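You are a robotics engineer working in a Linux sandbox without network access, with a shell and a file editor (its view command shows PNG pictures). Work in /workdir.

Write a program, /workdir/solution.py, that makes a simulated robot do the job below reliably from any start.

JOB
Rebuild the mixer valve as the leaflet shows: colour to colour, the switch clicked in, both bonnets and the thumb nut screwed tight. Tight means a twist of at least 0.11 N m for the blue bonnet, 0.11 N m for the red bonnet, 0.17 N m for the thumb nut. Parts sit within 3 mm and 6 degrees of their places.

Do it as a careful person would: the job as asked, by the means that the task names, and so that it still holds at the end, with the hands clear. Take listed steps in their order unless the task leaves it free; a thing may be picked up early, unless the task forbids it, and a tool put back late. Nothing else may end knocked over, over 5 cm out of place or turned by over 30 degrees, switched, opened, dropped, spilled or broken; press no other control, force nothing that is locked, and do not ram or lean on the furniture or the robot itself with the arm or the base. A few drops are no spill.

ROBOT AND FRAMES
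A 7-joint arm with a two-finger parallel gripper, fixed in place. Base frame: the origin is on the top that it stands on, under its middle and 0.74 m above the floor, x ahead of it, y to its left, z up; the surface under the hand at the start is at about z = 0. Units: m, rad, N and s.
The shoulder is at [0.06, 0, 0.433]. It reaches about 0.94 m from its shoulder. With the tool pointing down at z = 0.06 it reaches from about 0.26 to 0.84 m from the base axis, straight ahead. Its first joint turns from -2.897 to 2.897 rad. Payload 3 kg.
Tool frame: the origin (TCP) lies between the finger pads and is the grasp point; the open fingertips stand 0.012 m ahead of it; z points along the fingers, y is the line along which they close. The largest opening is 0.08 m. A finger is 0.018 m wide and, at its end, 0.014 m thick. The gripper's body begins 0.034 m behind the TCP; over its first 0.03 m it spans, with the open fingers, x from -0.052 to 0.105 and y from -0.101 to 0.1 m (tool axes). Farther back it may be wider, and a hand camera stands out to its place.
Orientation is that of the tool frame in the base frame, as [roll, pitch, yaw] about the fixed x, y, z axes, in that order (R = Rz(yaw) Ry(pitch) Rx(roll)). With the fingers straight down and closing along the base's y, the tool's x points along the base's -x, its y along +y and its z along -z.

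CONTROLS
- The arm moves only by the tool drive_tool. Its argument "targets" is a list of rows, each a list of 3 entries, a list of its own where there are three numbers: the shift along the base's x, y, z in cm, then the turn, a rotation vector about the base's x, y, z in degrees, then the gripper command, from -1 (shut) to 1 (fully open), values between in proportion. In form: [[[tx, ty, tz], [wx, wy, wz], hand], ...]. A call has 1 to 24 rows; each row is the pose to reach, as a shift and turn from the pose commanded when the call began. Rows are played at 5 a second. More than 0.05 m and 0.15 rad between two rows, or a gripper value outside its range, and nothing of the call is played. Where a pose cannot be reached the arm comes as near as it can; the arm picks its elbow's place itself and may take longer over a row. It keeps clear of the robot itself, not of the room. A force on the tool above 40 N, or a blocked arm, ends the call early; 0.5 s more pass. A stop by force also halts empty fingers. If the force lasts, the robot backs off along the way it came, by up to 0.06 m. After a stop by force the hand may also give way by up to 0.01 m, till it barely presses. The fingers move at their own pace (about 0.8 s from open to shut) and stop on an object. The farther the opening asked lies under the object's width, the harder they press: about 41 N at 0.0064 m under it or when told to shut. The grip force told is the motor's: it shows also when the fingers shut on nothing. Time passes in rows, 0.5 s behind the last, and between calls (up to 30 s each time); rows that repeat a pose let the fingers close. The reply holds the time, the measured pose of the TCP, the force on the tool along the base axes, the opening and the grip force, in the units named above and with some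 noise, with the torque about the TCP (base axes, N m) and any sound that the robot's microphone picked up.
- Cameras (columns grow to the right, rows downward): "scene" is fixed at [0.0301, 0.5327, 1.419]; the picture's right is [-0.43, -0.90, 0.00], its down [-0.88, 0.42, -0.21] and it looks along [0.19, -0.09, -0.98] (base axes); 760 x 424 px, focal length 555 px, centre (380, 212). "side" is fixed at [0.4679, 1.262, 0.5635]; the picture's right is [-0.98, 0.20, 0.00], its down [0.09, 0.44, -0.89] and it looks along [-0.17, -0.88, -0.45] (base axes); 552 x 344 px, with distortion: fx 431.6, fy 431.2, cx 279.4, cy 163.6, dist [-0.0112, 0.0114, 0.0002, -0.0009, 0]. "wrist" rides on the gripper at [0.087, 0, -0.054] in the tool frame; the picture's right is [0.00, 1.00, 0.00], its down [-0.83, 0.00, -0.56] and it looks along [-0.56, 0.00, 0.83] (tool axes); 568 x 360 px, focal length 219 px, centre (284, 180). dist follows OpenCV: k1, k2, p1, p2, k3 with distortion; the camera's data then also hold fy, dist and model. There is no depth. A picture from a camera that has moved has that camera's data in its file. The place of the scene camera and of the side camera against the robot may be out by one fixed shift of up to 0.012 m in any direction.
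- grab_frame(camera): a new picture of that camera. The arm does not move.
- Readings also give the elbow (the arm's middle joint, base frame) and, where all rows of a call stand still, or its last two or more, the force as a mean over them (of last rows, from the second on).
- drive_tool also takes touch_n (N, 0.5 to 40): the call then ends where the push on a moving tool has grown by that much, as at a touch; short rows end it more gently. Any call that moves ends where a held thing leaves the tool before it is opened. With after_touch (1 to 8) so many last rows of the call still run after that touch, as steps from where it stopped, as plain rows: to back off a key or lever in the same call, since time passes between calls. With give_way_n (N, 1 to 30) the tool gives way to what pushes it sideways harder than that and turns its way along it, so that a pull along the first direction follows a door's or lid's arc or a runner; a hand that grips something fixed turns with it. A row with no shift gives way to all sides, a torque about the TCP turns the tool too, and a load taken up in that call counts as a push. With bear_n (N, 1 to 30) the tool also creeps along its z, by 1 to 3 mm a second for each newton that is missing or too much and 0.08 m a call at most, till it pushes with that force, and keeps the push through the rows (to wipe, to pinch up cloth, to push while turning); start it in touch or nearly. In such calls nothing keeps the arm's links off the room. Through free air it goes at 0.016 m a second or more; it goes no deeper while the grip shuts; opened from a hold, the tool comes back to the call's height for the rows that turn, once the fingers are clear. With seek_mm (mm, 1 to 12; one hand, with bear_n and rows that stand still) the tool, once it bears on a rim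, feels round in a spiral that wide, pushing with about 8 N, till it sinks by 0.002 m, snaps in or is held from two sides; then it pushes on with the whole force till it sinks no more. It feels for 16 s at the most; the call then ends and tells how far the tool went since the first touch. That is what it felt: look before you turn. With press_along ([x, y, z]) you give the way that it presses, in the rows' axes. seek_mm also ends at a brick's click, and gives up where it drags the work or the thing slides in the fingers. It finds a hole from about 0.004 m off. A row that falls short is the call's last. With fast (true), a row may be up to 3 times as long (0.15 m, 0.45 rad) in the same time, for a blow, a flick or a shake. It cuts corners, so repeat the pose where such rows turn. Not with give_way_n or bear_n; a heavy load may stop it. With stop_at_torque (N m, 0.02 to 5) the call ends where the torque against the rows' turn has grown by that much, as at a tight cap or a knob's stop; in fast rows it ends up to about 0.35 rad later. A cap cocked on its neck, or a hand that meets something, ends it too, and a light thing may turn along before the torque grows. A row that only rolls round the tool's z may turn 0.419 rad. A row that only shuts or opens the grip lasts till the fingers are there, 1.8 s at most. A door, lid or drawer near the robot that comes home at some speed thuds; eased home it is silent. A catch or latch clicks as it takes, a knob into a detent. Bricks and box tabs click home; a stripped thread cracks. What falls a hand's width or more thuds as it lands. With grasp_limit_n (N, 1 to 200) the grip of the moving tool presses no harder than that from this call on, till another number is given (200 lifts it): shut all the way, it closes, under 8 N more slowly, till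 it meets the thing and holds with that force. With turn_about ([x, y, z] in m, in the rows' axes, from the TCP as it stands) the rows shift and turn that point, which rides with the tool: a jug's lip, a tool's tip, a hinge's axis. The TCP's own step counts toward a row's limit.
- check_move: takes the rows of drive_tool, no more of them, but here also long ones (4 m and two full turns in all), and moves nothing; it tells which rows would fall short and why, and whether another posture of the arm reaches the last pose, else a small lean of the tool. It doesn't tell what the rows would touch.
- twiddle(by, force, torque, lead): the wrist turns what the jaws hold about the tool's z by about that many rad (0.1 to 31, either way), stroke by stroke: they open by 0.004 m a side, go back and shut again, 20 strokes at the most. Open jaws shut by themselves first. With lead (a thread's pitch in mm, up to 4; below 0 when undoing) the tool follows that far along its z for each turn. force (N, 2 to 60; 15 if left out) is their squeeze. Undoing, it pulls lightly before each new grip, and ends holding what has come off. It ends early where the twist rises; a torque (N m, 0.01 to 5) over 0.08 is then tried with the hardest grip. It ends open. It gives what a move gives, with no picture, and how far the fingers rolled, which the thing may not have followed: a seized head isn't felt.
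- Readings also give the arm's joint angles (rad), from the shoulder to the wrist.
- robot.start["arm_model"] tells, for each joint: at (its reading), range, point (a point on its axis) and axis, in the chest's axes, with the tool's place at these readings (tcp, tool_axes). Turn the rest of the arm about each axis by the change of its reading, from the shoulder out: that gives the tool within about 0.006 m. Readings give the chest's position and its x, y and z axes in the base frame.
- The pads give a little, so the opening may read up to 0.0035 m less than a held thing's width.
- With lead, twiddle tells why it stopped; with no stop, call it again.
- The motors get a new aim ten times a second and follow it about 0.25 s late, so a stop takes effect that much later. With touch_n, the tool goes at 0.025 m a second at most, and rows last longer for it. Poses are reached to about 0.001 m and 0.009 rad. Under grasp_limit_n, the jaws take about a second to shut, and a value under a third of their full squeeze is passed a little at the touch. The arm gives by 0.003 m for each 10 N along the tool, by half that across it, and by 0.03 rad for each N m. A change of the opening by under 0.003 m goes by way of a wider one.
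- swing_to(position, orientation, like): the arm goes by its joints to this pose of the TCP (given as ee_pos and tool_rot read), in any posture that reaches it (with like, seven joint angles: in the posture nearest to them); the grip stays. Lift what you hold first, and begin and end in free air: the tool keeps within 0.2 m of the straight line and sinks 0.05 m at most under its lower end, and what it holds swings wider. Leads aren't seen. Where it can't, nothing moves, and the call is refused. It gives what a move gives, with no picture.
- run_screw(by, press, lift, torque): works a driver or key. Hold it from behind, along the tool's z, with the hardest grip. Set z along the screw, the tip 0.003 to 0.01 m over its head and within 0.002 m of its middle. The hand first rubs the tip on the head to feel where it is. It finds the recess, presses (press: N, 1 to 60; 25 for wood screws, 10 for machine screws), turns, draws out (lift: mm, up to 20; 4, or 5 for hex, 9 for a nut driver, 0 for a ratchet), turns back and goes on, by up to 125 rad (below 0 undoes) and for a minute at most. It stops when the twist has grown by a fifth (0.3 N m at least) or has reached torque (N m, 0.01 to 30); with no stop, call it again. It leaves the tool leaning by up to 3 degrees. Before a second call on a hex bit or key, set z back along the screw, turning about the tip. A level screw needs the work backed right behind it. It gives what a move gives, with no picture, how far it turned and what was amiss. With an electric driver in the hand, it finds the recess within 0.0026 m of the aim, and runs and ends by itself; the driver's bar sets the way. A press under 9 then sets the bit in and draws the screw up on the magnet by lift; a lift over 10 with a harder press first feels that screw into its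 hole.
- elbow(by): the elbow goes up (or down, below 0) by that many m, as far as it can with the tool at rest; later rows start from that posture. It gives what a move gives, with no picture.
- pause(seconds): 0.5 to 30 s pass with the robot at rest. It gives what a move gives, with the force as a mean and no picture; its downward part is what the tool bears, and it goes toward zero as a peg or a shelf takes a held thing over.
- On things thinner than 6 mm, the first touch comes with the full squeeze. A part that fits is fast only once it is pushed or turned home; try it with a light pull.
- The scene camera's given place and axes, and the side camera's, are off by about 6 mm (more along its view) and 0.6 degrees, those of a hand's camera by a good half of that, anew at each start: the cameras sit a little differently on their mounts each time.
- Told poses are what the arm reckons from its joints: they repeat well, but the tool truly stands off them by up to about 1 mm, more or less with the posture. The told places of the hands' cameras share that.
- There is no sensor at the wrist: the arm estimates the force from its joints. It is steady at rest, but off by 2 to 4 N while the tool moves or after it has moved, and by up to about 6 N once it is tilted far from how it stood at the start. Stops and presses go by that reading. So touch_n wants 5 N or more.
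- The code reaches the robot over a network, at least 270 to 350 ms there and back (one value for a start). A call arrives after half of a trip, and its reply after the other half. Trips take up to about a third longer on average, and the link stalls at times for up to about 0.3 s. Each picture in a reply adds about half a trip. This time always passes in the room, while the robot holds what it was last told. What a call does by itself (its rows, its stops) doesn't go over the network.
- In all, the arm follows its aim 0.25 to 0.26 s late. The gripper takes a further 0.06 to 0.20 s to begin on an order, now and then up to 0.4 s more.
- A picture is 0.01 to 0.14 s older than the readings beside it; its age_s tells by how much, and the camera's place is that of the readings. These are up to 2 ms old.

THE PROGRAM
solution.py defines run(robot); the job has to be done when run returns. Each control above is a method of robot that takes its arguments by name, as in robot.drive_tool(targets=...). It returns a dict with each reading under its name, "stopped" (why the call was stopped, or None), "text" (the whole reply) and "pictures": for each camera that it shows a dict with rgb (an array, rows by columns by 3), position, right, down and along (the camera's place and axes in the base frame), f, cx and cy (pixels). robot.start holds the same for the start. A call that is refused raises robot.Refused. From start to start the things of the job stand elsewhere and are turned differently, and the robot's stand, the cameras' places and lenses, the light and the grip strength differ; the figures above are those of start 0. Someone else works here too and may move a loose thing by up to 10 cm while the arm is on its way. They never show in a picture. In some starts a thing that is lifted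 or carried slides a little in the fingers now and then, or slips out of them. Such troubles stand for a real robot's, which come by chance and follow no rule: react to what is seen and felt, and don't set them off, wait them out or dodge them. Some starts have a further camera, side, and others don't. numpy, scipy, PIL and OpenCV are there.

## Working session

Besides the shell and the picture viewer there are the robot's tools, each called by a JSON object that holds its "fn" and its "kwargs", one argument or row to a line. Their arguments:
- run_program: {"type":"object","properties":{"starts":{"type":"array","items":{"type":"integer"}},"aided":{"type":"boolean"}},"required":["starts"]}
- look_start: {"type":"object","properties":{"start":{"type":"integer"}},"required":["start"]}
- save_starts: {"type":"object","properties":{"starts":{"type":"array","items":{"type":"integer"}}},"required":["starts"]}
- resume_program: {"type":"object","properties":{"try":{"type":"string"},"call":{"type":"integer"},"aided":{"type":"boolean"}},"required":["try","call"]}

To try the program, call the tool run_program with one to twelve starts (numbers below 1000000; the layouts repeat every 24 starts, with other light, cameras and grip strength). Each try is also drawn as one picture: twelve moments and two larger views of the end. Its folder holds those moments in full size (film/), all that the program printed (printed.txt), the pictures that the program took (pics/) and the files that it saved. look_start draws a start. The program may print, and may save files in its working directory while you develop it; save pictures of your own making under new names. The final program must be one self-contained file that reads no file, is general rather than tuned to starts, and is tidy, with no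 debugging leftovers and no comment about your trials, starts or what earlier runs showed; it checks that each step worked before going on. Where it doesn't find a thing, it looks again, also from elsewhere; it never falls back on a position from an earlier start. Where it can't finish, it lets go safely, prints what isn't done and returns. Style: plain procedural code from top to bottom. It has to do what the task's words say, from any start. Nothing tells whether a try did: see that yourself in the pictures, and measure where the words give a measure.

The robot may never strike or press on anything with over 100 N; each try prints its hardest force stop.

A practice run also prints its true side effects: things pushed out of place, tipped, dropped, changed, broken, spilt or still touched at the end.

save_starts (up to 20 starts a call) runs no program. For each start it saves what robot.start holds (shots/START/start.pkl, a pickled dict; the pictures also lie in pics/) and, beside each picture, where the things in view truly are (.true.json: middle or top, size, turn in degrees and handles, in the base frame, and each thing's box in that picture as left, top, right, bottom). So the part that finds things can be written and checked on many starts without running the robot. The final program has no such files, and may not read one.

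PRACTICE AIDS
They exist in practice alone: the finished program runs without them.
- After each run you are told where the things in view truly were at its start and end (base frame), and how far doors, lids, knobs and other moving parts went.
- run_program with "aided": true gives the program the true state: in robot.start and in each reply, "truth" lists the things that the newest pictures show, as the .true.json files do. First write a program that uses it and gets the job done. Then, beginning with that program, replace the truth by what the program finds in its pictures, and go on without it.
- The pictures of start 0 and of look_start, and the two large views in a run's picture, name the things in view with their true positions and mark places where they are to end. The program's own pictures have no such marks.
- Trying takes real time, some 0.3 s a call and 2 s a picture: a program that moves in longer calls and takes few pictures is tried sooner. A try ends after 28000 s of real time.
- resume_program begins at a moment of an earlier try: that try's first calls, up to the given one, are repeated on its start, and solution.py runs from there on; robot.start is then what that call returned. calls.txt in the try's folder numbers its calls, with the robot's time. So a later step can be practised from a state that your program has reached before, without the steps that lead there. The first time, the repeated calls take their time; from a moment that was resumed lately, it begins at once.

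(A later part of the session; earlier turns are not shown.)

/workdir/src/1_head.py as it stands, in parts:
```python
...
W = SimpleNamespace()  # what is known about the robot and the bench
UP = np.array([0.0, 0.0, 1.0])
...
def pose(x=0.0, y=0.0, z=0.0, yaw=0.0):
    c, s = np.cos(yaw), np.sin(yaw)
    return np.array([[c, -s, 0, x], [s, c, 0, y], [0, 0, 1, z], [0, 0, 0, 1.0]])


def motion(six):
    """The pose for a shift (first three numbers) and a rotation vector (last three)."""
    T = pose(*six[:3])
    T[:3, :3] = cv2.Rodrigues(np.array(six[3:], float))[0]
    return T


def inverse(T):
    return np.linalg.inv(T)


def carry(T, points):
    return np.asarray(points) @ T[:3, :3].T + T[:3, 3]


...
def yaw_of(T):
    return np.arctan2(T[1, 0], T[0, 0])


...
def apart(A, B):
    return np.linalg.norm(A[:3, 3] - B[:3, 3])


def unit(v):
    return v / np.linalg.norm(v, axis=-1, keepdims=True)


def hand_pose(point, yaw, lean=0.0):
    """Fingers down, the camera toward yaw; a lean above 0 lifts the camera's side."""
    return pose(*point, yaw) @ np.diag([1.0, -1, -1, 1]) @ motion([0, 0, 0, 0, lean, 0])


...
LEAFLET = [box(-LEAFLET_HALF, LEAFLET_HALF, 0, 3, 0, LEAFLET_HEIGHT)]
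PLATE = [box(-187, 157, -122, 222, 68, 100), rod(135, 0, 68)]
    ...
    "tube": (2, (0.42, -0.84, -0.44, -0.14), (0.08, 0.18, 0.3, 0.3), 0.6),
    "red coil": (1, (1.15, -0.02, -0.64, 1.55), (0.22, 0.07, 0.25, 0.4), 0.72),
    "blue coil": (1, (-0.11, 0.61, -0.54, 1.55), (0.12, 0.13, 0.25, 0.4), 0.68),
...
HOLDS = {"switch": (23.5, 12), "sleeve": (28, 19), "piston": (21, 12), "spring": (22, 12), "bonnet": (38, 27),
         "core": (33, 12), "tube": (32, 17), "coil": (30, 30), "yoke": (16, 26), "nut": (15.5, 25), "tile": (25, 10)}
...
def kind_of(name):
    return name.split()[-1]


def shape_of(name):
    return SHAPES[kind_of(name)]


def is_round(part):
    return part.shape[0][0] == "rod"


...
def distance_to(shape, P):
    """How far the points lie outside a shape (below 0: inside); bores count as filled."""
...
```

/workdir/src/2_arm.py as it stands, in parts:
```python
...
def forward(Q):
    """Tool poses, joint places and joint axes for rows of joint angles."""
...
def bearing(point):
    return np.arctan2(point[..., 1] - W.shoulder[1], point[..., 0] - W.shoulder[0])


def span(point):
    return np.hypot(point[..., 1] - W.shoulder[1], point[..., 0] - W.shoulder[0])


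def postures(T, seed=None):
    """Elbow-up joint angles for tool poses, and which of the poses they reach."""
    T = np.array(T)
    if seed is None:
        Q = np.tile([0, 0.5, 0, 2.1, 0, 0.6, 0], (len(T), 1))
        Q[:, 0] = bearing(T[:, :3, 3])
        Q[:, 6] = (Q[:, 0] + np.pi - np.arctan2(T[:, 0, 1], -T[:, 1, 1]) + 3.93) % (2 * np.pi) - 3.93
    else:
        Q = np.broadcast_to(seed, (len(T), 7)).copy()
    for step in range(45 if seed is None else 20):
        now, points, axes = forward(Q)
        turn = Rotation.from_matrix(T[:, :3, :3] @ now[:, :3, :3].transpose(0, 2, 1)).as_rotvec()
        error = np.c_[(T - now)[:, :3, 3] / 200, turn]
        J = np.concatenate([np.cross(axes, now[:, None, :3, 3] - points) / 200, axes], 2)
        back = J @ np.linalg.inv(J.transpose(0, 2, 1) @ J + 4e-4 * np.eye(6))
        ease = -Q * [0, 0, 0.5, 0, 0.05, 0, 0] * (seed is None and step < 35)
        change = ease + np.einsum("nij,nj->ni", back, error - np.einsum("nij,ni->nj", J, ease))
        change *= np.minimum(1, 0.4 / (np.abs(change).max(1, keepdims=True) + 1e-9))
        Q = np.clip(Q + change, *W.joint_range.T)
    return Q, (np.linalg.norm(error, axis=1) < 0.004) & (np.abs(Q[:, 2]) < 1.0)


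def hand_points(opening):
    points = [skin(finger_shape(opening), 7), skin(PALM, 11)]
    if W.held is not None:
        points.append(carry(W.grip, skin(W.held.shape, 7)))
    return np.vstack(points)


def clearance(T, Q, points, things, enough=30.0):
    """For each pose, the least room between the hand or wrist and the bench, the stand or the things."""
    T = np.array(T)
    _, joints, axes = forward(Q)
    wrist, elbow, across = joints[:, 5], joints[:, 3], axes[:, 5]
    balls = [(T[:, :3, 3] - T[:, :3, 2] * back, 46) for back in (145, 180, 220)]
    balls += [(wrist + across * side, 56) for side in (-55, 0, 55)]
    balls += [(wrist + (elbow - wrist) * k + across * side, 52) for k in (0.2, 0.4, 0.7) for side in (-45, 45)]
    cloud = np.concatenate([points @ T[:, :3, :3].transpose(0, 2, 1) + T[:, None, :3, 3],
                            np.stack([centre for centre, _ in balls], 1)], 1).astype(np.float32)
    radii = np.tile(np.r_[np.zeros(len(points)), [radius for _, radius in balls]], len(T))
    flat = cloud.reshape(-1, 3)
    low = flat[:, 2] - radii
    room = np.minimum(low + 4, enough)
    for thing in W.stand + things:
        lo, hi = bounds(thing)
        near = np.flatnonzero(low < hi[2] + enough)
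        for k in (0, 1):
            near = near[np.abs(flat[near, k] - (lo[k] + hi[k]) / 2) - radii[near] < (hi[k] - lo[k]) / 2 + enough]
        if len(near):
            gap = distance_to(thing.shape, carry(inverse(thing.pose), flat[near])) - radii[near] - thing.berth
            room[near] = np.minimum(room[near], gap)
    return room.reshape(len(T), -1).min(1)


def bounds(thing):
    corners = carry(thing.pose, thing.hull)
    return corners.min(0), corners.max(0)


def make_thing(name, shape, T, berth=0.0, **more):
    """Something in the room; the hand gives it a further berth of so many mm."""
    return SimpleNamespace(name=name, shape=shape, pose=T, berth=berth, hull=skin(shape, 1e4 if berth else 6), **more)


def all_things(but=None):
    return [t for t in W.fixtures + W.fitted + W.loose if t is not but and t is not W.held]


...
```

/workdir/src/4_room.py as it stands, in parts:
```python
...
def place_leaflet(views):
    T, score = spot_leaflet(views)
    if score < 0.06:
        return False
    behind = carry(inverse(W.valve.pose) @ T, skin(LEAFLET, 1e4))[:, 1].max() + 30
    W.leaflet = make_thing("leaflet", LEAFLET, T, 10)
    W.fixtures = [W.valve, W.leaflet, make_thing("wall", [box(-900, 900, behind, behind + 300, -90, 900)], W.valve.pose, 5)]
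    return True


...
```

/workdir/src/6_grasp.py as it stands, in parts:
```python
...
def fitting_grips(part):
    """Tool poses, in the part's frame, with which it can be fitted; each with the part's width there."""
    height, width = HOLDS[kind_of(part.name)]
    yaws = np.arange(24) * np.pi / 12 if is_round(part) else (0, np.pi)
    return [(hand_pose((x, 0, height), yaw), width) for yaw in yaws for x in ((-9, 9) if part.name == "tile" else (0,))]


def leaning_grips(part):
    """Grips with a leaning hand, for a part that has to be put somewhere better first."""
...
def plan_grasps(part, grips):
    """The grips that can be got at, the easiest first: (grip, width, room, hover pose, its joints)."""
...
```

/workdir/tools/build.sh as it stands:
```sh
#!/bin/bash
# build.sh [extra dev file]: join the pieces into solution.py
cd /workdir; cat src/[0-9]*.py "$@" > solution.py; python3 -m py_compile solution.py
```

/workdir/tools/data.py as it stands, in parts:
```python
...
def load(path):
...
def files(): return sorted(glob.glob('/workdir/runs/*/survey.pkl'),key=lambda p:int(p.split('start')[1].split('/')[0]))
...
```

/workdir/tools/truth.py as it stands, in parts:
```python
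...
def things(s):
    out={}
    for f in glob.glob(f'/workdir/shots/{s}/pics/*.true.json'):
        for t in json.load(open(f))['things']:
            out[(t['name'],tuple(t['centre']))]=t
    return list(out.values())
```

```bash
cd /workdir; cat tmp/t13.py; cat tools/rec.py tools/data.py tools/fake.py; cat dev/survey.py; ls runs | head -50
```

```text
import sys; sys.path.insert(0,'/workdir/tools')
from data import *
R=pickle.load(open('tmp/found.pkl','rb'))
ORDER=['switch','sleeve','piston','spring','bonnet','core','tube','coil','yoke','nut','tile']
for f in files():
    d=load(f); W.loose=[make_thing(n,shape_of(n),T) for n,T,_ in R[f]]; out=[]; t=time.time()
    for part in sorted(W.loose,key=lambda p:ORDER.index(kind_of(p.name))):
        P=plan_grasps(part,fitting_grips(part))
        if not P or P[0][2]<4:
            L=plan_grasps(part,leaning_grips(part))
            out.append('%s r%.0f%s>%s'%(part.name,span(part.pose[:3,3]),'(%.1f)'%P[0][2] if P else '','%d:%.0fdeg/%.1f'%(len(L),np.degrees(np.arccos(-L[0][0][2,2])),L[0][2]) if L else 'NONE'))
        W.loose.remove(part)
    print(f[-13:-11],'%.0fs'%(time.time()-t),'; '.join(out))
import time,pickle
class Rec:
    """dev wrapper: logs calls and truth"""
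    def __init__(s,robot):
        s.r=robot; s.start=robot.start; s.Refused=robot.Refused; s.log=[]; s.truth=[robot.start.get('truth')]; s.t0=time.time(); s.n=0; s.verbose=False
    def __getattr__(s,name):
        f=getattr(s.r,name)
        def call(**kw):
            t=time.time(); s.n+=1; r=f(**kw)
            if name=='grab_frame': s.truth.append(r.get('truth'))
            s.log.append((name,kw,{k:v for k,v in r.items() if k!='pictures'},time.time()-t))
            if s.verbose and name!='grab_frame': print('   #%d'%s.n,name,{k:v for k,v in kw.items() if k not in('targets','like','position','orientation')},'|',r.get('stopped'),r.get('contact_force'),r.get('grip_width'))
            return r
        return call
def slim(v):
    import copy,numpy as np
    v=copy.copy(v); v.rgb=v.rgb.astype(np.float16); v.edges=None; return v
import sys,pickle,glob,time; sys.path[:0]=['/workdir','/workdir/tools']
import solution as S
from solution import *
np.set_printoptions(precision=2,suppress=True,linewidth=170)
NAMES={'ceramic sleeve':'sleeve','white piston':'piston','flow spring':'spring','steel core':'core','brass tube':'tube','steel yoke':'yoke','cola tile':'tile','thumb nut':'nut'}
def load(path):
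    d=pickle.load(open(path,'rb'))
    class R: start=d['start']
    begin(R); W.mount_error=d['mount']; W.valve=make_thing('valve',VALVE,d['valve'])
    old=S.spot_leaflet; S.spot_leaflet=lambda v:(d['leaflet'],1); place_leaflet([]); S.spot_leaflet=old
    for v in d['cal']+d['views']: v.rgb=v.rgb.astype(np.float32); v.edges=edge_map(v.rgb,v.grain)
    W.view=d['views'][-1]; W.bench_tint=bench_tint(d['cal'][0])
    T={}
    for t in d['truth']:
        for x in (t['things'] if isinstance(t,dict) else t or []):
            T[(NAMES.get(x['name'],x['name']),tuple(np.round(np.array(x['centre'])*1000)))]=x
    d['true']=[(k[0],np.array(k[1]),np.radians(x['yaw'])) for k,x in T.items()]
    return d
def files(): return sorted(glob.glob('/workdir/runs/*/survey.pkl'),key=lambda p:int(p.split('start')[1].split('/')[0]))
def bgr(v): return np.ascontiguousarray(v.rgb[...,::-1].clip(0,255).astype(np.uint8))
def crop(v,point,half,size=300,draw=()):
    """zoomed crop about a 3d point, half width in mm; draw: (shape,T) edges"""
    c=project(v,point); depth=carry(inverse(camera_of(v)),point)[2]; k=size/2/(half*v.f/depth)
    M=np.array([[k,0,size/2-k*c[0]],[0,k,size/2-k*c[1]]])
    im=cv2.warpAffine(v.rgb[...,::-1],M,(size,size),flags=cv2.INTER_CUBIC)
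    im=(255*(im.clip(0,255)/255)**0.7).astype(np.uint8).copy()
    for shape,T in draw:
        p,_=seen_edges(v,shape,T,[],1.5)
        for u in project(v,p,T): cv2.circle(im,tuple(int(round(a)) for a in M@np.r_[u,1]),1,(255,0,255),-1)
    return im
def sheet(ims,n,path='/workdir/tmp/a.png'):
    ims=list(ims)+[ims[0]*0]*(-len(ims)%n); cv2.imwrite(path,np.vstack([np.hstack(ims[i:i+n]) for i in range(0,len(ims),n)]))
"""kinematic stand-in for planner tests"""
import sys,pickle; sys.path[:0]=['/workdir','/workdir/tools']
import solution as S
from solution import *
from cam import start
np.set_printoptions(precision=2,suppress=True,linewidth=170)
LAY=pickle.load(open('/workdir/tmp/layouts.pkl','rb'))
class Fake:
    class Refused(Exception): pass
    def __init__(s,n): s.start=start(n); s.q=np.array(s.start['joint angles']); s.swings=0; s.path=0
    def reply(s):
        T=forward(s.q[None])[0][0]
        return {'ee_pos':T[:3,3]/1000,'tool_rot':Rotation.from_matrix(T[:3,:3]).as_euler('xyz'),'joint angles':s.q,'grip_width':W.opening/1000,'contact_force':[0,0,0],'stopped':None,'text':''}
    def swing_to(s,position,orientation,like):
        s.path+=np.abs(np.array(like)-s.q).max(); s.q=np.array(like); s.swings+=1; return s.reply()
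    def grab_frame(s,camera):
        C=forward(s.q[None])[0][0]@MOUNT; p=dict(s.start['pictures']['wrist']); p.update(position=C[:3,3]/1000,right=C[:3,0],down=C[:3,1],along=C[:3,2]); return {'pictures':{'wrist':p}}
def setup(n):
    r=Fake(n); begin(r); T,Lf=LAY[n]; W.valve=make_thing('valve',VALVE,T)
    old=S.spot_leaflet; S.spot_leaflet=lambda v:(Lf,1); place_leaflet([]); S.spot_leaflet=old; look(); return r
def run(robot):
    import sys,time,pickle; sys.path.insert(0,'/workdir/tools')
    from rec import Rec,slim
    robot=Rec(robot); begin(robot); t=time.time()
    first=find_valve()
    cal=measure_valve(first)
    cells=bench_cells(carry(W.valve.pose,[0,-70,0]),420,260,30)
    views=survey(cells); print(time.time()-t,len(views),W.reply['time_s'])
    pickle.dump(dict(cal=[slim(v) for v in cal],views=[slim(v) for v in views],truth=robot.truth,mount=W.mount_error,valve=W.valve.pose,leaflet=W.leaflet.pose,cells=cells,
        start={k:v for k,v in robot.start.items() if k!='pictures'}),open('survey.pkl','wb'))

002_start1
004_start0
005_start0
006_start0
007_start7
008_start24
008_start25
008_start26
008_start27
008_start28
008_start29
008_start30
008_start31
008_start32
008_start33
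008_start34
008_start35
009_start36
009_start37
009_start38
009_start39
009_start40
009_start41
009_start42
009_start43
009_start44
009_start45
009_start46
009_start47
```

View /workdir/start0/pics/000_scene.png

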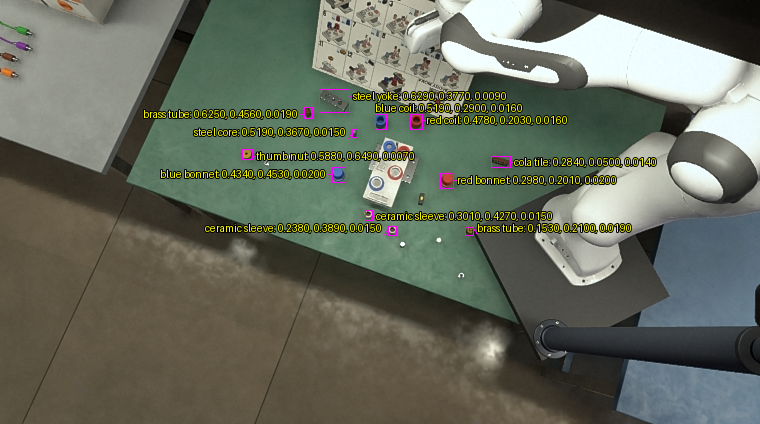

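```bash
cd /workdir; tools/build.sh; cat > tmp/t14.py <<'E'
import sys; sys.path.insert(0,'/workdir/tools')
from data import *
R=pickle.load(open('tmp/found.pkl','rb'))
cases={24:'yoke',26:'tile,red coil',30:'red coil',31:'sleeve',32:'tile,red coil',33:'switch',34:'tile,yoke',35:'yoke,core',39:'sleeve',40:'switch',41:'tile',44:'sleeve',45:'switch',46:'yoke,sleeve'}
for f in files():
    n=int(f[-13:-11])
    if n not in cases: continue
    d=load(f); allp=[make_thing(n,shape_of(n),T) for n,T,_ in R[f]]
    for part in allp:
        if part.name not in cases[n].split(','): continue
        W.loose=allp
        G=leaning_grips(part)+fitting_grips(part)
        if plan_grasps(part,G): continue
        pv=carry(inverse(W.valve.pose),part.pose[:3,3])
        s='%d %s base %s r%.0f yaw-bearing %.0f valve %s yawv %.0f plate %.0f'%(n,part.name,part.pose[:2,3].round(),span(part.pose[:3,3]),np.degrees(yaw_of(part.pose)-bearing(part.pose[:3,3]))%180,pv[:2].round(),np.degrees(yaw_of(part.pose)-yaw_of(W.valve.pose))%180,distance_to(PLATE[:1],part.pose[None,:3,3]*[1,1,0]+[0,0,80])[0])
        W.loose=[]; a=len(plan_grasps(part,G))
        fx=W.fixtures; W.fixtures=[]; b=len(plan_grasps(part,G))
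        st=W.stand; W.stand=[]; c=len(plan_grasps(part,G)); W.stand=st; W.fixtures=fx
        print(s,'| noloose',a,'nofix',b,'nostand',c)
E
python3 tmp/t14.py
```

```text
24 yoke base [630. 378.] r684 yaw-bearing 1 valve [-212.  100.] yawv 170 plate 498 | noloose 0 nofix 36 nostand 36
26 tile base [299.  20.] r240 yaw-bearing 143 valve [202. 102.] yawv 148 plate 142 | noloose 0 nofix 28 nostand 30
26 red coil base [448. 190.] r432 yaw-bearing 154 valve [ 52. -67.] yawv 180 plate 291 | noloose 0 nofix 199 nostand 199
30 red coil base [411.  26.] r352 yaw-bearing 176 valve [ 90. -57.] yawv 180 plate 254 | noloose 0 nofix 185 nostand 186
31 sleeve base [479. 119.] r436 yaw-bearing 164 valve [ 71. -48.] yawv 0 plate 322 | noloose 0 nofix 199 nostand 199
32 tile base [209. -63.] r162 yaw-bearing 177 valve [291.  34.] yawv 154 plate 52 | noloose 0 nofix 12 nostand 15
32 red coil base [431.  35.] r372 yaw-bearing 175 valve [ 70. -64.] yawv 180 plate 274 | noloose 0 nofix 195 nostand 195
33 switch base [390.  25.] r331 yaw-bearing 72 valve [110.  -3.] yawv 77 plate 233 | noloose 1 nofix 66 nostand 66
34 yoke base [742. -46.] r683 yaw-bearing 2 valve [-241.   17.] yawv 179 plate 585 | noloose 0 nofix 36 nostand 36
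34 tile base [186.  77.] r148 yaw-bearing 7 valve [ 315. -105.] yawv 39 plate 29 | noloose 0 nofix 0 nostand 15
35 yoke base [ 552. -391.] r628 yaw-bearing 149 valve [-266.   10.] yawv 155 plate 478 | noloose 0 nofix 45 nostand 45
35 core base [ 417. -291.] r460 yaw-bearing 39 valve [-100.   33.] yawv 45 plate 310 | noloose 0 nofix 202 nostand 202
39 sleeve base [ 475. -105.] r428 yaw-bearing 14 valve [-77. -33.] yawv 0 plate 318 | noloose 0 nofix 199 nostand 199
40 switch base [373. 107.] r331 yaw-bearing 40 valve [126.  15.] yawv 59 plate 216 | noloose 3 nofix 44 nostand 45
41 tile base [ 241. -117.] r216 yaw-bearing 51 valve [260.  89.] yawv 18 plate 84 | noloose 0 nofix 21 nostand 21
44 sleeve base [444. 116.] r401 yaw-bearing 163 valve [-56. -61.] yawv 0 plate 287 | noloose 0 nofix 197 nostand 198
45 switch base [  85. -204.] r206 yaw-bearing 91 valve [195.  36.] yawv 98 plate 82 | noloose 0 nofix 6 nostand 20
46 yoke base [ 656. -124.] r608 yaw-bearing 10 valve [-156.   95.] yawv 178 plate 499 | noloose 0 nofix 41 nostand 41
46 sleeve base [438.  78.] r386 yaw-bearing 168 valve [  62. -107.] yawv 0 plate 281 | noloose 2 nofix 197 nostand 197
```

```bash
cd /workdir; cat > tmp/t15.py <<'E'
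import sys; sys.path.insert(0,'/workdir/tools')
from data import *
R=pickle.load(open('tmp/found.pkl','rb'))
for n,name in ((26,'red coil'),(30,'red coil'),(24,'yoke'),(35,'core')):
    f=[f for f in files() if int(f[-13:-11])==n][0]
    d=load(f); allp=[make_thing(n,shape_of(n),T) for n,T,_ in R[f]]; W.loose=[]
    print('leaflet in valve',(inverse(W.valve.pose)@W.leaflet.pose)[:3,3], np.degrees(yaw_of(W.leaflet.pose)-yaw_of(W.valve.pose)))
    for part in allp:
        if part.name!=name: continue
        G=leaning_grips(part)
        if plan_grasps(part,G): continue
        T=np.array([part.pose@g for g,w in G]); Q,ok=postures(T)
        pts=hand_points(G[0][1]+10); st=W.stand; 
        rows=[]
        for th in W.fixtures:
            W.stand=[]; rows.append(clearance(T,Q,pts,[th]))
        W.stand=st
        rows=np.array(rows).T
        best=np.argsort(-(rows.min(1)*ok-99*~ok))[:6]
        print(n,name,[t.name for t in W.fixtures])
        for k in best:
            V=inverse(W.valve.pose)@T[k]
            print('  ',ok[k],rows[k],'x',V[:3,0],'z',V[:3,2],Q[k])
E
python3 tmp/t15.py
```

```text
leaflet in valve [-49.14 100.1  -90.37] 4.423834761571554
26 red coil ['valve', 'leaflet', 'wall']
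   True [-1.31 16.55 16.55] x [-0.98  0.    0.21] z [-0.21  0.   -0.98] [ 0.62  0.77 -0.07  2.51  0.21 -0.32 -2.77]
   True [-1.52 13.6  13.6 ] x [-0.52  0.3   0.8 ] z [-0.69  0.4  -0.6 ] [ 1.92  1.43 -0.69  2.43  0.67 -0.12 -1.67]
   True [-4.69 14.23 14.23] x [-0.61  0.36  0.71] z [-0.61  0.36 -0.71] [ 1.71  1.25 -0.6   2.43  0.78 -0.23 -1.96]
   True [-5.13 15.28 15.28] x [-0.88  0.24  0.41] z [-0.39  0.11 -0.91] [ 0.85  0.87 -0.11  2.48  0.6  -0.5  -2.66]
   True [-6.51 15.28 15.28] x [ 0.88 -0.24 -0.41] z [-0.39  0.11 -0.91] [ 0.85  0.87 -0.11  2.48  0.6  -0.5   0.48]
   True [-6.73 13.6  13.6 ] x [-0.42  0.43  0.8 ] z [-0.56  0.57 -0.6 ] [ 1.73  1.19 -0.8   2.37 -0.5   0.2  -0.66]
leaflet in valve [-123.9   130.09  -89.52] 349.8062682393226
30 red coil ['valve', 'leaflet', 'wall']
   True [-0.28 19.39 19.39] x [ 1.   -0.01  0.  ] z [ 0.  0. -1.] [ 0.08  0.68 -0.    2.67 -0.   -0.21  0.08]
   True [-2.51 19.39 19.39] x [0.97 0.25 0.  ] z [ 0.  0. -1.] [ 0.08  0.68 -0.    2.67 -0.   -0.21 -0.19]
   True [-2.54 19.39 19.39] x [ 0.96 -0.27  0.  ] z [ 0.  0. -1.] [ 0.08  0.68 -0.    2.67 -0.   -0.21  0.34]
   True [-3.51 14.75 14.75] x [-0.42  0.43  0.8 ] z [-0.56  0.57 -0.6 ] [ 1.56  1.36 -0.48  2.59  0.9  -0.38 -1.82]
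   True [-5.84 17.69 17.69] x [-0.84  0.5   0.21] z [-0.18  0.11 -0.98] [ 0.26  0.77 -0.04  2.71  0.24 -0.5  -2.61]
   True [-5.84 17.69 17.69] x [ 0.84 -0.5  -0.21] z [-0.18  0.11 -0.98] [ 0.26  0.77 -0.04  2.71  0.24 -0.5   0.53]
leaflet in valve [-93.75 161.01 -90.2 ] -2.938702519682206
24 yoke ['valve', 'leaflet', 'wall']
   True [ 8.81 -8.49  8.81] x [-0.96  0.18  0.21] z [-0.2   0.04 -0.98] [ 0.58  1.    0.    1.78  0.01  0.15 -3.17]
   True [ 8.81 -8.49  8.81] x [ 0.96 -0.18 -0.21] z [-0.2   0.04 -0.98] [ 0.58  1.    0.    1.78  0.01  0.15 -0.03]
   True [  8.81 -10.62   8.81] x [ 0.96 -0.18  0.21] z [ 0.2  -0.04 -0.98] [ 0.59  1.1  -0.    1.41 -0.    0.84 -0.02]
   True [  8.81 -10.62   8.81] x [-0.96  0.18 -0.21] z [ 0.2  -0.04 -0.98] [ 0.59  1.1  -0.    1.41 -0.    0.84 -3.16]
   True [  8.81 -10.73   8.81] x [-0.96  0.18  0.21] z [-0.2   0.04 -0.98] [ 0.59  1.13  0.    1.49  0.01  0.31 -3.17]
   True [  8.81 -10.73   8.81] x [ 0.96 -0.18 -0.21] z [-0.2   0.04 -0.98] [ 0.59  1.13  0.    1.49  0.01  0.31 -0.03]
leaflet in valve [-98.46  64.74 -89.96] -2.5413923966757546
35 core ['valve', 'leaflet', 'wall']
   True [ 0.35  3.75 17.92] x [ 0.25 -0.97  0.  ] z [ 0.  0. -1.] [-0.68  0.73  0.    2.36  0.    0.05  1.41]
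   True [ 3.31 -0.81 13.28] x [0.43 0.42 0.8 ] z [ 0.57  0.56 -0.6 ] [-0.49  1.01 -0.03  1.71 -0.39  1.3  -0.24]
   True [-0.73 -2.7  13.9 ] x [0.5  0.5  0.71] z [ 0.5   0.5  -0.71] [-0.51  0.92 -0.04  1.84 -0.39  1.12 -0.24]
   True [-5.13 -6.7   9.68] x [-0.58 -0.58 -0.57] z [ 0.41  0.4  -0.82] [-0.54  0.84 -0.04  1.98 -0.38  0.88 -3.39]
   True [-5.13 -6.7  14.21] x [0.58 0.58 0.57] z [ 0.41  0.4  -0.82] [-0.54  0.84 -0.04  1.98 -0.38  0.88 -0.25]
   True [-1.66 -7.02 16.22] x [-0.   -0.98  0.21] z [-0.   -0.21 -0.98] [-1.04  0.77  0.29  2.36  0.21  0.05  1.32]
```

```bash
cd /workdir; python3 - <<'E'
import re
s=open('src/2_arm.py').read()
a=s.index('def clearance('); b=s.index('def bounds(')
s=s[:a]+'''def room_round(cloud, things, radii=0.0, enough=30.0):
    """For each row of points, or of balls with those radii, its least distance from the things."""
    flat = cloud.reshape(-1, 3).astype(np.float32)
    radii = np.broadcast_to(radii, cloud.shape[:2]).ravel()
    low, room = flat[:, 2] - radii, np.full(len(flat), enough)
    for thing in things:
        lo, hi = bounds(thing)
        near = np.flatnonzero(low < hi[2] + enough)
        for k in (0, 1):
            near = near[np.abs(flat[near, k] - (lo[k] + hi[k]) / 2) - radii[near] < (hi[k] - lo[k]) / 2 + enough]
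        if len(near):
            gap = distance_to(thing.shape, carry(inverse(thing.pose), flat[near])) - radii[near] - thing.berth
            room[near] = np.minimum(room[near], gap)
    return room.reshape(cloud.shape[:2]).min(1)


def clouds(T, points):
    return points @ T[:, :3, :3].transpose(0, 2, 1) + T[:, None, :3, 3]


def clearance(T, Q, points, things, enough=30.0):
    """For each pose, the least room between the hand or wrist and the bench, the stand or the things."""
    T = np.array(T)
    _, joints, axes = forward(Q)
    wrist, elbow, across = joints[:, 5], joints[:, 3], axes[:, 5]
    balls = [(T[:, :3, 3] - T[:, :3, 2] * back, 46) for back in (145, 180, 220)]
    balls += [(wrist + across * side, 56) for side in (-55, 0, 55)]
    balls += [(wrist + (elbow - wrist) * k + across * side, 52) for k in (0.2, 0.4, 0.7) for side in (-45, 45)]
    cloud = np.concatenate([clouds(T, points), np.stack([centre for centre, _ in balls], 1)], 1)
    radii = np.r_[np.zeros(len(points)), [radius for _, radius in balls]]
    return np.minimum((cloud[..., 2] - radii).min(1) + 4, room_round(cloud, W.stand + things, radii, enough))


'''+s[b:]
open('src/2_arm.py','w').write(s)
E
cat > src/6_grasp.py <<'E'
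# ---------------------------------------------------------------- choosing grasps

GAP = 5.0  # room beside each open finger on the way down
HOVER = 65.0


def rate_poses(poses, ways, points, things, part=None):
    """Tool poses that are come to from HOVER along their ways, each with its room and ease, the easiest first.

    A part that is to be taken there must pass between the fingers, and have room to come out.
    """
    poses, ways = np.array(poses), np.array(ways)
    Q, reached = postures(poses)
    index, room, slack = np.flatnonzero(reached), np.full(len(poses), 12.0), np.full(len(poses), 0.25)
    for distance in (0, 12, 28, 45, HOVER):
        if not len(index):
            return []
        T = poses[index]
        T[:, :3, 3] += ways[index] * distance
        Q[index], reached = postures(T, Q[index])
        gaps = clearance(T, Q[index], points, things, 12.0)
        if part is not None:
            lifted = carry(part.pose, part.hull) + ways[index, None] * distance
            gaps = np.minimum(gaps, room_round(lifted, W.stand + things, enough=12.0) + 8 * (distance < 20))
            gaps = np.minimum(gaps, 4 * room_round(clouds(T, points), [part], enough=6.0) - 8)
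        room[index] = np.minimum(room[index], gaps + distance / 30)
        slack[index] = np.minimum(slack[index], np.abs(Q[index, :, None] - W.joint_range).min((1, 2)))
        index = index[reached][np.argsort(-room[index[reached]])[:160]]
    ease = (np.minimum(room, 8) + 3 * np.minimum(room - 4, 0) + 12 * slack - 3 * np.arccos(np.clip(-poses[:, 2, 2], -1, 1))
            - 0.4 * np.abs(Q - W.joints).max(1) - 2 * np.abs(Q[:, 2]))
    return [SimpleNamespace(index=k, pose=poses[k], way=ways[k], room=room[k], ease=ease[k], joints=Q[k])
            for k in index[np.argsort(-ease[index])]]


def upright_grasps(part):
    """Grasps straight from above, with which a standing part can be fitted."""
    height, width = HOLDS[kind_of(part.name)]
    yaws = np.arange(24) * np.pi / 12 if is_round(part) else (0, np.pi)
    poses = [part.pose @ hand_pose((x, 0, height), yaw) for yaw in yaws for x in ((-9, 9) if part.name == "tile" else (0,))]
    plans = rate_poses(poses, [UP] * len(poses), hand_points(width + 2 * GAP), all_things(but=part), part)
    for plan in plans:
        plan.width, plan.opening = width, width + 2 * GAP
    return [plan for plan in plans if plan.room > 4 and plan.ease > 2]


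def slanted_grip(part, by_ends, numbers):
    """A grip on a standing part for numbers from -1 to 1: the tool's pose, its way out, and how poor a hold it is."""
    side, lean, roll, skew, along, aside, depth, steep = numbers
    half = part.hull[:, 1 if by_ends else 0].max()
    top = min(part.hull[:, 2].max(), HOLDS[kind_of(part.name)][0] + 2)
    yaw = side * 4 if is_round(part) else np.pi * (side > 0) + np.pi / 2 * by_ends + 0.5 * skew ** 3
    along = 0 if is_round(part) or by_ends else along * (half - 6)
    T = part.pose @ hand_pose((along, 0, max(top - 7, 11)), yaw, lean) @ motion([0, 0, 0, 0.22 * roll ** 3, 0, 0])
    T = T @ pose(5 * aside, 0, -4 - 4 * depth)
    poor = 3 * abs(roll) ** 3 + 3 * abs(skew) ** 3 + 1.5 * aside ** 2 + depth ** 2 + (along / half) ** 2 + by_ends
    return T, unit(UP * (1 + steep) - T[:3, 2] * (1 - steep)), poor


def slanted_grasps(part):
    """Grasps for a part that stands where the hand can't come straight down on it, bred from random ones."""
    chance, found = np.random.default_rng(1), []
    width, length = HOLDS[kind_of(part.name)][1], 2 * part.hull[:, 0].max()
    kinds = [(False, width, 2 * GAP)] + [(True, length, 2 * GAP)] * (not is_round(part) and length < 60)
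    for by_ends, across, more in kinds + [(False, width, 4.5 * GAP)] * (not is_round(part)):
        numbers = chance.uniform(-1, 1, (900, 8))
        for spread in (0.3, 0.2, 0.1, 0.05, 0):
            poses, ways, poor = zip(*(slanted_grip(part, by_ends, row) for row in numbers))
            plans = rate_poses(poses, ways, hand_points(across + more), all_things(but=part), part)
            for plan in plans:
                plan.width, plan.opening, plan.ease = across, across + more, plan.ease - poor[plan.index]
            plans = sorted(plans, key=lambda plan: -plan.ease)[:20]
            if not plans:
                break
            found += plans
            best = numbers[[plan.index for plan in plans]]
            numbers = np.vstack([best, np.clip(chance.normal(np.repeat(best, 7, 0), spread), -1, 1)])
        if any(plan.room > 6 for plan in found):
            break
    return sorted((plan for plan in found if plan.room > 1.5), key=lambda plan: -plan.ease)


E
cat > tmp/t13.py <<'E'
import sys; sys.path.insert(0,'/workdir/tools')
from data import *
R=pickle.load(open('tmp/found.pkl','rb'))
ORDER=['switch','sleeve','piston','spring','bonnet','core','tube','coil','yoke','nut','tile']
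for f in files()[int(sys.argv[1])::2]:
    d=load(f); W.loose=[make_thing(n,shape_of(n),T) for n,T,_ in R[f]]; out=[]; t=time.time(); easy=0
    for part in sorted(W.loose,key=lambda p:ORDER.index(kind_of(p.name))):
        if not upright_grasps(part):
            L=slanted_grasps(part)
            if L and L[0].room>6 and L[0].ease>4: easy+=1
            else: out.append('%s r%.0f>%s'%(part.name,span(part.pose[:3,3]),'%.0fdeg/room %.1f/ease %.1f'%(np.degrees(np.arccos(-L[0].pose[2,2])),L[0].room,L[0].ease) if L else 'NONE'))
    print(f[-13:-11],'%.0fs'%(time.time()-t),easy,'; '.join(out),flush=True)
E
tools/build.sh; export OMP_NUM_THREADS=1 OPENBLAS_NUM_THREADS=1; (python3 tmp/t13.py 0 > tmp/o0.txt 2>&1 &  python3 tmp/t13.py 1 > tmp/o1.txt 2>&1; wait); sort tmp/o0.txt tmp/o1.txt
```

```text
                                        ~~~~~~~~~~~~~~~~~~~~~~~~~~^~~~~~~~~~~~~~~~~~~~~~~~~~~~~~~~~~~~~~
                                        ~~~~~~~~~~~~~~~~~~~~~~~~~~^~~~~~~~~~~~~~~~~~~~~~~~~~~~~~~~~~~~~~
    L=slanted_grasps(part)
    L=slanted_grasps(part)
    kinds = [(False, width, 2 * GAP)] + [(True, length, 2 * GAP)] * (not is_round(part) and length < 60)
    kinds = [(False, width, 2 * GAP)] + [(True, length, 2 * GAP)] * (not is_round(part) and length < 60)
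  File "/workdir/solution.py", line 1039, in slanted_grasps
  File "/workdir/solution.py", line 1039, in slanted_grasps
  File "/workdir/tmp/t13.py", line 9, in <module>
  File "/workdir/tmp/t13.py", line 9, in <module>
Traceback (most recent call last):
Traceback (most recent call last):
TypeError: can't multiply sequence by non-int of type 'numpy.bool'
TypeError: can't multiply sequence by non-int of type 'numpy.bool'
```

```bash
cd /workdir; sed -i 's/length = HOLDS\[kind_of(part.name)\]\[1\], 2 \* part.hull\[:, 0\].max()/length = HOLDS[kind_of(part.name)][1], 2 * float(part.hull[:, 0].max())/' src/6_grasp.py
tools/build.sh; export OMP_NUM_THREADS=1 OPENBLAS_NUM_THREADS=1; (python3 tmp/t13.py 0 > tmp/o0.txt 2>&1 &  python3 tmp/t13.py 1 > tmp/o1.txt 2>&1; wait); sort tmp/o0.txt tmp/o1.txt
```

```text
24 52s 9 yoke r684>9deg/room 4.2/ease 1.8
25 17s 6 
26 20s 5 red coil r432>47deg/room 4.6/ease -1.1; tile r240>14deg/room 7.7/ease 3.3
27 19s 7 switch r232>14deg/room 7.3/ease 3.5
28 25s 6 
29 48s 8 red coil r388>23deg/room 4.5/ease 1.4
30 19s 5 tile r127>40deg/room 6.8/ease 2.2
31 12s 2 sleeve r436>21deg/room 4.3/ease -2.8
32 28s 5 red coil r372>NONE; tile r162>31deg/room 2.2/ease -10.3
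33 17s 5 switch r331>17deg/room 6.0/ease 3.0
34 22s 7 yoke r683>11deg/room 4.0/ease 1.4; tile r148>52deg/room 5.6/ease 4.2
35 53s 6 core r460>5deg/room 4.3/ease 3.6; yoke r628>8deg/room 6.3/ease 3.6; tile r181>48deg/room 6.2/ease 1.8
36 10s 5 
37 18s 8 
38 13s 6 
39 19s 8 sleeve r428>16deg/room 5.1/ease 3.3
40 22s 8 switch r331>16deg/room 5.2/ease 1.9
41 11s 4 piston r206>37deg/room 5.7/ease 4.2; tile r216>36deg/room 4.8/ease 1.8
42 21s 6 
43 22s 4 piston r160>54deg/room 4.3/ease 1.3; red bonnet r390>57deg/room 7.8/ease 3.4
44 15s 5 sleeve r401>NONE
45 14s 5 switch r206>31deg/room 1.5/ease -13.9
46 19s 7 sleeve r386>57deg/room 4.8/ease 1.3
47 30s 7 
```

```bash
cd /workdir; cat > tmp/t15.py <<'E'
import sys; sys.path.insert(0,'/workdir/tools')
from data import *
R=pickle.load(open('tmp/found.pkl','rb'))
for n,name,r in ((32,'red coil',372),(44,'sleeve',401),(45,'switch',206),(32,'tile',162)):
    f=[f for f in files() if int(f[-13:-11])==n][0]
    d=load(f); allp=[make_thing(n,shape_of(n),T) for n,T,_ in R[f]]; W.loose=allp
    part=[p for p in allp if p.name==name and abs(span(p.pose[:3,3])-r)<2][0]
    print(n,name,'near',[(p.name,round(apart(p.pose,part.pose))) for p in allp if 0<apart(p.pose,part.pose)<90], 'robot in valve',carry(inverse(W.valve.pose),W.shoulder))
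    for loose in (allp,[]):
      W.loose=loose
      rng=np.random.default_rng(2); X=rng.uniform(-1,1,(8000,8)); width=HOLDS[kind_of(name)][1]
      poses,ways,poor=zip(*(slanted_grip(part,False,x) for x in X))
      P=rate_poses(poses,ways,hand_points(width+10),all_things(but=part),part)
      for p in sorted(P,key=lambda p:-p.room)[:3]:
        V=inverse(W.valve.pose)@p.pose
        print('  ',len(loose),round(p.room,1),X[p.index],'x',V[:3,0],'z',V[:3,2],p.joints)
E
python3 tmp/t15.py
```

```text
32 red coil near [('piston', 73)] robot in valve [440.11 -29.18 343.02]
   18 -1.2 [-0.03  0.19  0.7   0.99 -0.73 -0.64  0.02  0.33] x [-0.98  0.11  0.19] z [-0.2  -0.05 -0.98] [ 0.02  0.5   0.02  2.82 -0.09 -0.38 -2.91]
   18 -1.3 [-0.05  0.12 -0.53  0.47  0.48 -0.35  0.85  0.88] x [-0.97  0.2   0.12] z [-0.11  0.06 -0.99] [ 0.29  0.45 -0.1   2.78  0.18 -0.19 -2.92]
   18 -1.4 [ 0.02  0.18  0.6   0.26 -0.59 -0.48  0.06 -0.04] x [-0.98 -0.09  0.18] z [-0.18 -0.06 -0.98] [-0.02  0.49  0.04  2.82 -0.13 -0.35 -3.1 ]
   0 1.6 [-0.12  0.92 -0.96  0.72 -0.86  0.42  0.53  0.19] x [-0.53  0.28  0.8 ] z [-0.61  0.53 -0.59] [ 1.64  1.17 -0.53  2.7   1.03 -0.39 -2.19]
   0 0.4 [-0.13  0.94 -0.99 -0.7   1.   -0.21  0.81  0.52] x [-0.51  0.29  0.81] z [-0.58  0.58 -0.57] [ 1.78  1.25 -0.65  2.73  0.82 -0.22 -1.92]
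   0 -1.1 [-0.18  0.94  0.2   0.43 -0.03 -0.88 -0.26  0.05] x [-0.45  0.39  0.81] z [-0.61  0.53 -0.59] [ 1.62  1.19 -0.5   2.68  1.07 -0.41 -2.07]
44 sleeve near [('blue bonnet', 74)] robot in valve [-439.73 -177.65  342.77]
   18 -0.8 [-0.06  0.39 -0.94 -0.07 -0.6  -0.88  0.49 -0.28] x [ 0.9  -0.2   0.38] z [ 0.32 -0.26 -0.91] [ 1.14  0.68 -0.37  2.66  0.86 -0.27 -2.88]
   18 -1.1 [-0.04  0.28 -0.56  0.44 -0.3  -0.85  0.88 -0.07] x [ 0.95 -0.15  0.28] z [ 0.27 -0.08 -0.96] [ 0.64  0.55 -0.12  2.74  0.42 -0.37 -2.84]
   18 -1.9 [-0.12  0.97 -0.7   0.91 -0.4   0.76 -0.29  0.13] x [ 0.5  -0.26  0.83] z [ 0.69 -0.45 -0.56] [ 1.96  1.3  -0.67  2.65  0.86 -0.19 -1.89]
   0 0.8 [-0.07  0.91 -1.    0.53 -0.55  0.39 -0.56  0.49] x [ 0.59 -0.17  0.79] z [ 0.68 -0.42 -0.6 ] [ 1.76  1.19 -0.61  2.63  0.96 -0.34 -2.24]
   0 -0.8 [-0.06  0.39 -0.94 -0.07 -0.6  -0.88  0.49 -0.28] x [ 0.9  -0.2   0.38] z [ 0.32 -0.26 -0.91] [ 1.14  0.68 -0.37  2.66  0.86 -0.27 -2.88]
   0 -1.1 [-0.04  0.28 -0.56  0.44 -0.3  -0.85  0.88 -0.07] x [ 0.95 -0.15  0.28] z [ 0.27 -0.08 -0.96] [ 0.64  0.55 -0.12  2.74  0.42 -0.37 -2.84]
45 switch near [('tube', 65)] robot in valve [399.51  61.77 342.6 ]
   18 -6.7 [ 0.32  0.93 -0.73 -0.91  0.54  0.67  0.89 -0.19] x [0.14 0.58 0.8 ] z [ 0.27  0.76 -0.59] [-0.96  0.56 -0.01  2.61 -0.64  0.91 -0.05]
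   18 -6.9 [-0.34  0.36  0.99  0.8   0.91  0.24  0.61  0.23] x [ 0.36 -0.86  0.35] z [ 0.33 -0.24 -0.92] [-2.25  0.43  0.48  2.96 -0.14  0.18  1.08]
   18 -7.0 [-0.03  0.45  0.93  0.77  0.51  0.96 -0.54 -0.11] x [ 0.33 -0.84  0.43] z [ 0.32 -0.33 -0.89] [-2.42  0.49  0.55  2.94 -0.11  0.21  0.97]
   0 -5.5 [ 0.46  0.98 -0.95 -0.76  0.06  0.36  0.93 -0.  ] x [0.04 0.55 0.83] z [ 0.25  0.8  -0.54] [-0.93  0.58 -0.02  2.59 -0.65  0.96 -0.11]
   0 -6.3 [ 0.32  0.93 -0.73 -0.91  0.54  0.67  0.89 -0.19] x [0.14 0.58 0.8 ] z [ 0.27  0.76 -0.59] [-0.96  0.56 -0.01  2.61 -0.64  0.91 -0.05]
   0 -6.6 [ 0.26  0.9   0.54 -0.99  0.99 -0.91  0.34 -0.79] x [0.21 0.59 0.78] z [ 0.23  0.75 -0.62] [-0.93  0.61 -0.    2.57 -0.65  0.86  0.06]
32 tile near [('switch', 77)] robot in valve [440.11 -29.18 343.02]
   18 0.8 [-0.57  0.47  0.95  0.15  0.6   0.19 -0.03 -0.57] x [ 0.8  -0.39  0.46] z [ 0.49 -0.03 -0.87] [ 0.    0.38 -0.21  2.97 -0.    0.31  0.2 ]
   18 -4.3 [-0.15  0.57  0.66 -0.82  0.76  0.27  0.24  0.3 ] x [ 0.63 -0.56  0.54] z [ 0.44 -0.31 -0.84] [-0.61  0.35  0.12  2.97  0.07  0.39  0.15]
   18 -4.4 [-0.65  0.46  0.82 -0.16  0.05  0.93 -0.24 -0.96] x [ 0.81 -0.39  0.44] z [ 0.45 -0.08 -0.89] [-0.14  0.37 -0.13  2.96  0.01  0.29  0.13]
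   0 0.8 [-0.57  0.47  0.95  0.15  0.6   0.19 -0.03 -0.57] x [ 0.8  -0.39  0.46] z [ 0.49 -0.03 -0.87] [ 0.    0.38 -0.21  2.97 -0.    0.31  0.2 ]
   0 -4.3 [-0.15  0.57  0.66 -0.82  0.76  0.27  0.24  0.3 ] x [ 0.63 -0.56  0.54] z [ 0.44 -0.31 -0.84] [-0.61  0.35  0.12  2.97  0.07  0.39  0.15]
   0 -4.4 [-0.65  0.46  0.82 -0.16  0.05  0.93 -0.24 -0.96] x [ 0.81 -0.39  0.44] z [ 0.45 -0.08 -0.89] [-0.14  0.37 -0.13  2.96  0.01  0.29  0.13]
```

```bash
cd /workdir; python3 - <<'E'
s=open('src/2_arm.py').read()
s=s.replace('''def postures(T, seed=None):
    """Elbow-up joint angles for tool poses, and which of the poses they reach."""
    T = np.array(T)
    if seed is None:
        Q = np.tile([0, 0.5, 0, 2.1, 0, 0.6, 0], (len(T), 1))
        Q[:, 0] = bearing(T[:, :3, 3])
        Q[:, 6] = (Q[:, 0] + np.pi - np.arctan2(T[:, 0, 1], -T[:, 1, 1]) + 3.93) % (2 * np.pi) - 3.93
''','''def postures(T, seed=None, swivel=0.0):
    """Joint angles for tool poses, and which of the poses they reach; the elbow is up, or swivelled aside (-1 to 1)."""
    T = np.array(T)
    aside = np.outer(np.broadcast_to(swivel, len(T)), [1.5, 0, -0.8, 0, 0.9, 0, 0])
    if seed is None:
        Q = np.tile([0, 0.5, 0, 2.1, 0, 0.6, 0], (len(T), 1))
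        Q[:, 0], Q[:, 1] = bearing(T[:, :3, 3]), 0.5 + 0.8 * np.abs(swivel)
        Q[:, 6] = (Q[:, 0] + np.pi - np.arctan2(T[:, 0, 1], -T[:, 1, 1]) + 3.93) % (2 * np.pi) - 3.93
        Q += aside
''')
s=s.replace("ease = -Q * [0, 0, 0.5, 0, 0.05, 0, 0] *","ease = (aside - Q) * [0, 0, 0.5, 0, 0.05, 0, 0] *")
open('src/2_arm.py','w').write(s)
s=open('src/6_grasp.py').read()
s=s.replace("def rate_poses(poses, ways, points, things, part=None):","def rate_poses(poses, ways, points, things, part=None, swivels=0.0):")
s=s.replace("    Q, reached = postures(poses)\n    index, room, slack","    Q, reached = postures(poses, swivel=swivels)\n    index, room, slack")
s=s.replace("side, lean, roll, skew, along, aside, depth, steep = numbers","side, lean, roll, skew, along, aside, depth, steep = numbers[:8]")
s=s.replace("(900, 8))","(1200, 9))").replace("plans = rate_poses(poses, ways, hand_points(across + more), all_things(but=part), part)","plans = rate_poses(poses, ways, hand_points(across + more), all_things(but=part), part, numbers[:, 8] ** 3)")
open('src/6_grasp.py','w').write(s)
s=open('src/4_room.py').read()
s=s.replace('make_thing("leaflet", LEAFLET, T, 10)','make_thing("leaflet", LEAFLET, T, 6)')
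open('src/4_room.py','w').write(s)
E
tools/build.sh; cat > tmp/t15.py <<'E'
import sys; sys.path.insert(0,'/workdir/tools')
from data import *
R=pickle.load(open('tmp/found.pkl','rb'))
for n,name,r in ((32,'red coil',372),(44,'sleeve',401),(31,'sleeve',436),(26,'red coil',432),(45,'switch',206),(32,'tile',162)):
    f=[f for f in files() if int(f[-13:-11])==n][0]
    d=load(f); allp=[make_thing(n,shape_of(n),T) for n,T,_ in R[f]]; W.loose=allp
    part=[p for p in allp if p.name==name and abs(span(p.pose[:3,3])-r)<2][0]
    print(n,name,'leaflet',carry(inverse(W.leaflet.pose),part.pose[:3,3]))
    for p in slanted_grasps(part)[:1]:
        V=inverse(W.valve.pose)@p.pose
        print('  ',round(p.room,1),round(p.ease,1),p.opening,'x',V[:3,0],'z',V[:3,2],p.joints)
        st=W.stand; W.stand=[]; Q,_=postures([p.pose],p.joints)
        print('    ',Q[0],[(t.name,round(float(c),1)) for t in st+all_things() if (c:=clearance([p.pose],Q,hand_points(p.opening),[t])[0])<10]); W.stand=st
print(W.joint_range.T)
E
python3 tmp/t15.py
```

```text
32 red coil leaflet [  42.16 -131.55  -76.02]
   8.2 5.3 40.0 x [-0.88  0.21  0.44] z [-0.42  0.1  -0.9 ] [-1.25  0.86  0.98  2.71 -2.4   0.79 -1.1 ]
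     [-1.12  1.04  0.81  2.58 -2.54  0.85 -1.08] [('valve', 8.2), ('red coil', 5.0)]
44 sleeve leaflet [ -28.47 -161.33  -93.61]
   4.1 1.5 29.0 x [ 0.93 -0.08  0.36] z [ 0.36 -0.07 -0.93] [-0.87  0.8   0.93  2.6  -2.16  0.73 -1.12]
     [-0.77  1.    0.78  2.47 -2.31  0.79 -1.09] [('valve', 4.1), ('sleeve', 4.9)]
31 sleeve leaflet [  -1.5  -118.42  -68.94]
   9.5 3.4 29.0 x [-0.86  0.17  0.48] z [-0.49  0.01 -0.87] [-0.92  0.87  0.93  2.56 -2.4   0.76 -0.94]
     [-0.82  1.06  0.8   2.41 -2.51  0.8  -0.93] [('sleeve', 4.6)]
26 red coil leaflet [  88.25 -151.03  -88.07]
   7.9 5.0 40.0 x [-0.54  0.13  0.83] z [-0.8   0.21 -0.56] [-0.26  0.91  0.83  2.64 -2.37  1.53 -0.38]
     [-0.22  1.02  0.68  2.48 -2.5   1.48 -0.39] [('valve', 7.9), ('red coil', 5.0)]
45 switch leaflet [294.92  -8.83  -5.95]
   6.6 0.7 38.0 x [-0.99 -0.14 -0.05] z [ 0.04  0.1  -0.99] [-2.8   0.66  0.84  2.92 -1.95  0.63 -1.77]
     [-2.69  0.93  0.64  2.77 -2.17  0.76 -1.67] [('plate', 9.2), ('column', 9.2), ('valve', 9.2), ('leaflet', 6.6), ('wall', 9.2), ('blue bonnet', 9.2), ('sleeve', 9.2), ('yoke', 9.2), ('sleeve', 9.2), ('tile', 9.2), ('switch', 4.3), ('tube', 9.2), ('tube', 9.2), ('blue coil', 9.2), ('red coil', 9.2), ('red bonnet', 9.2), ('nut', 9.2), ('piston', 9.2), ('spring', 9.2), ('core', 9.2), ('core', 9.2), ('spring', 9.2), ('piston', 9.2)]
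32 tile leaflet [257.57 -35.39 -21.56]
   5.0 -2.1 32.5 x [ 0.73 -0.43  0.52] z [ 0.55 -0.07 -0.83] [ 1.24  0.93 -0.94  2.82  1.25  1.01 -0.6 ]
     [ 1.08  1.05 -0.68  2.74  1.47  0.93 -0.71] [('plate', 8.6), ('column', 6.1), ('valve', 9.3), ('leaflet', 5.0), ('wall', 9.3), ('switch', 6.3), ('sleeve', 9.3), ('red bonnet', 9.3), ('tile', 9.3), ('sleeve', 9.3), ('nut', 9.3), ('yoke', 9.3), ('tube', 9.3), ('blue coil', 9.3), ('blue bonnet', 9.3), ('red coil', 9.3), ('tube', 9.3), ('core', 9.3), ('piston', 9.3), ('spring', 9.3), ('spring', 9.3), ('piston', 9.3), ('core', 9.3)]
[[-2.8  -1.67 -2.8   0.52 -2.8  -0.52 -3.59]
 [ 2.8   1.67  2.8   2.98  2.8   3.06  2.02]]
```

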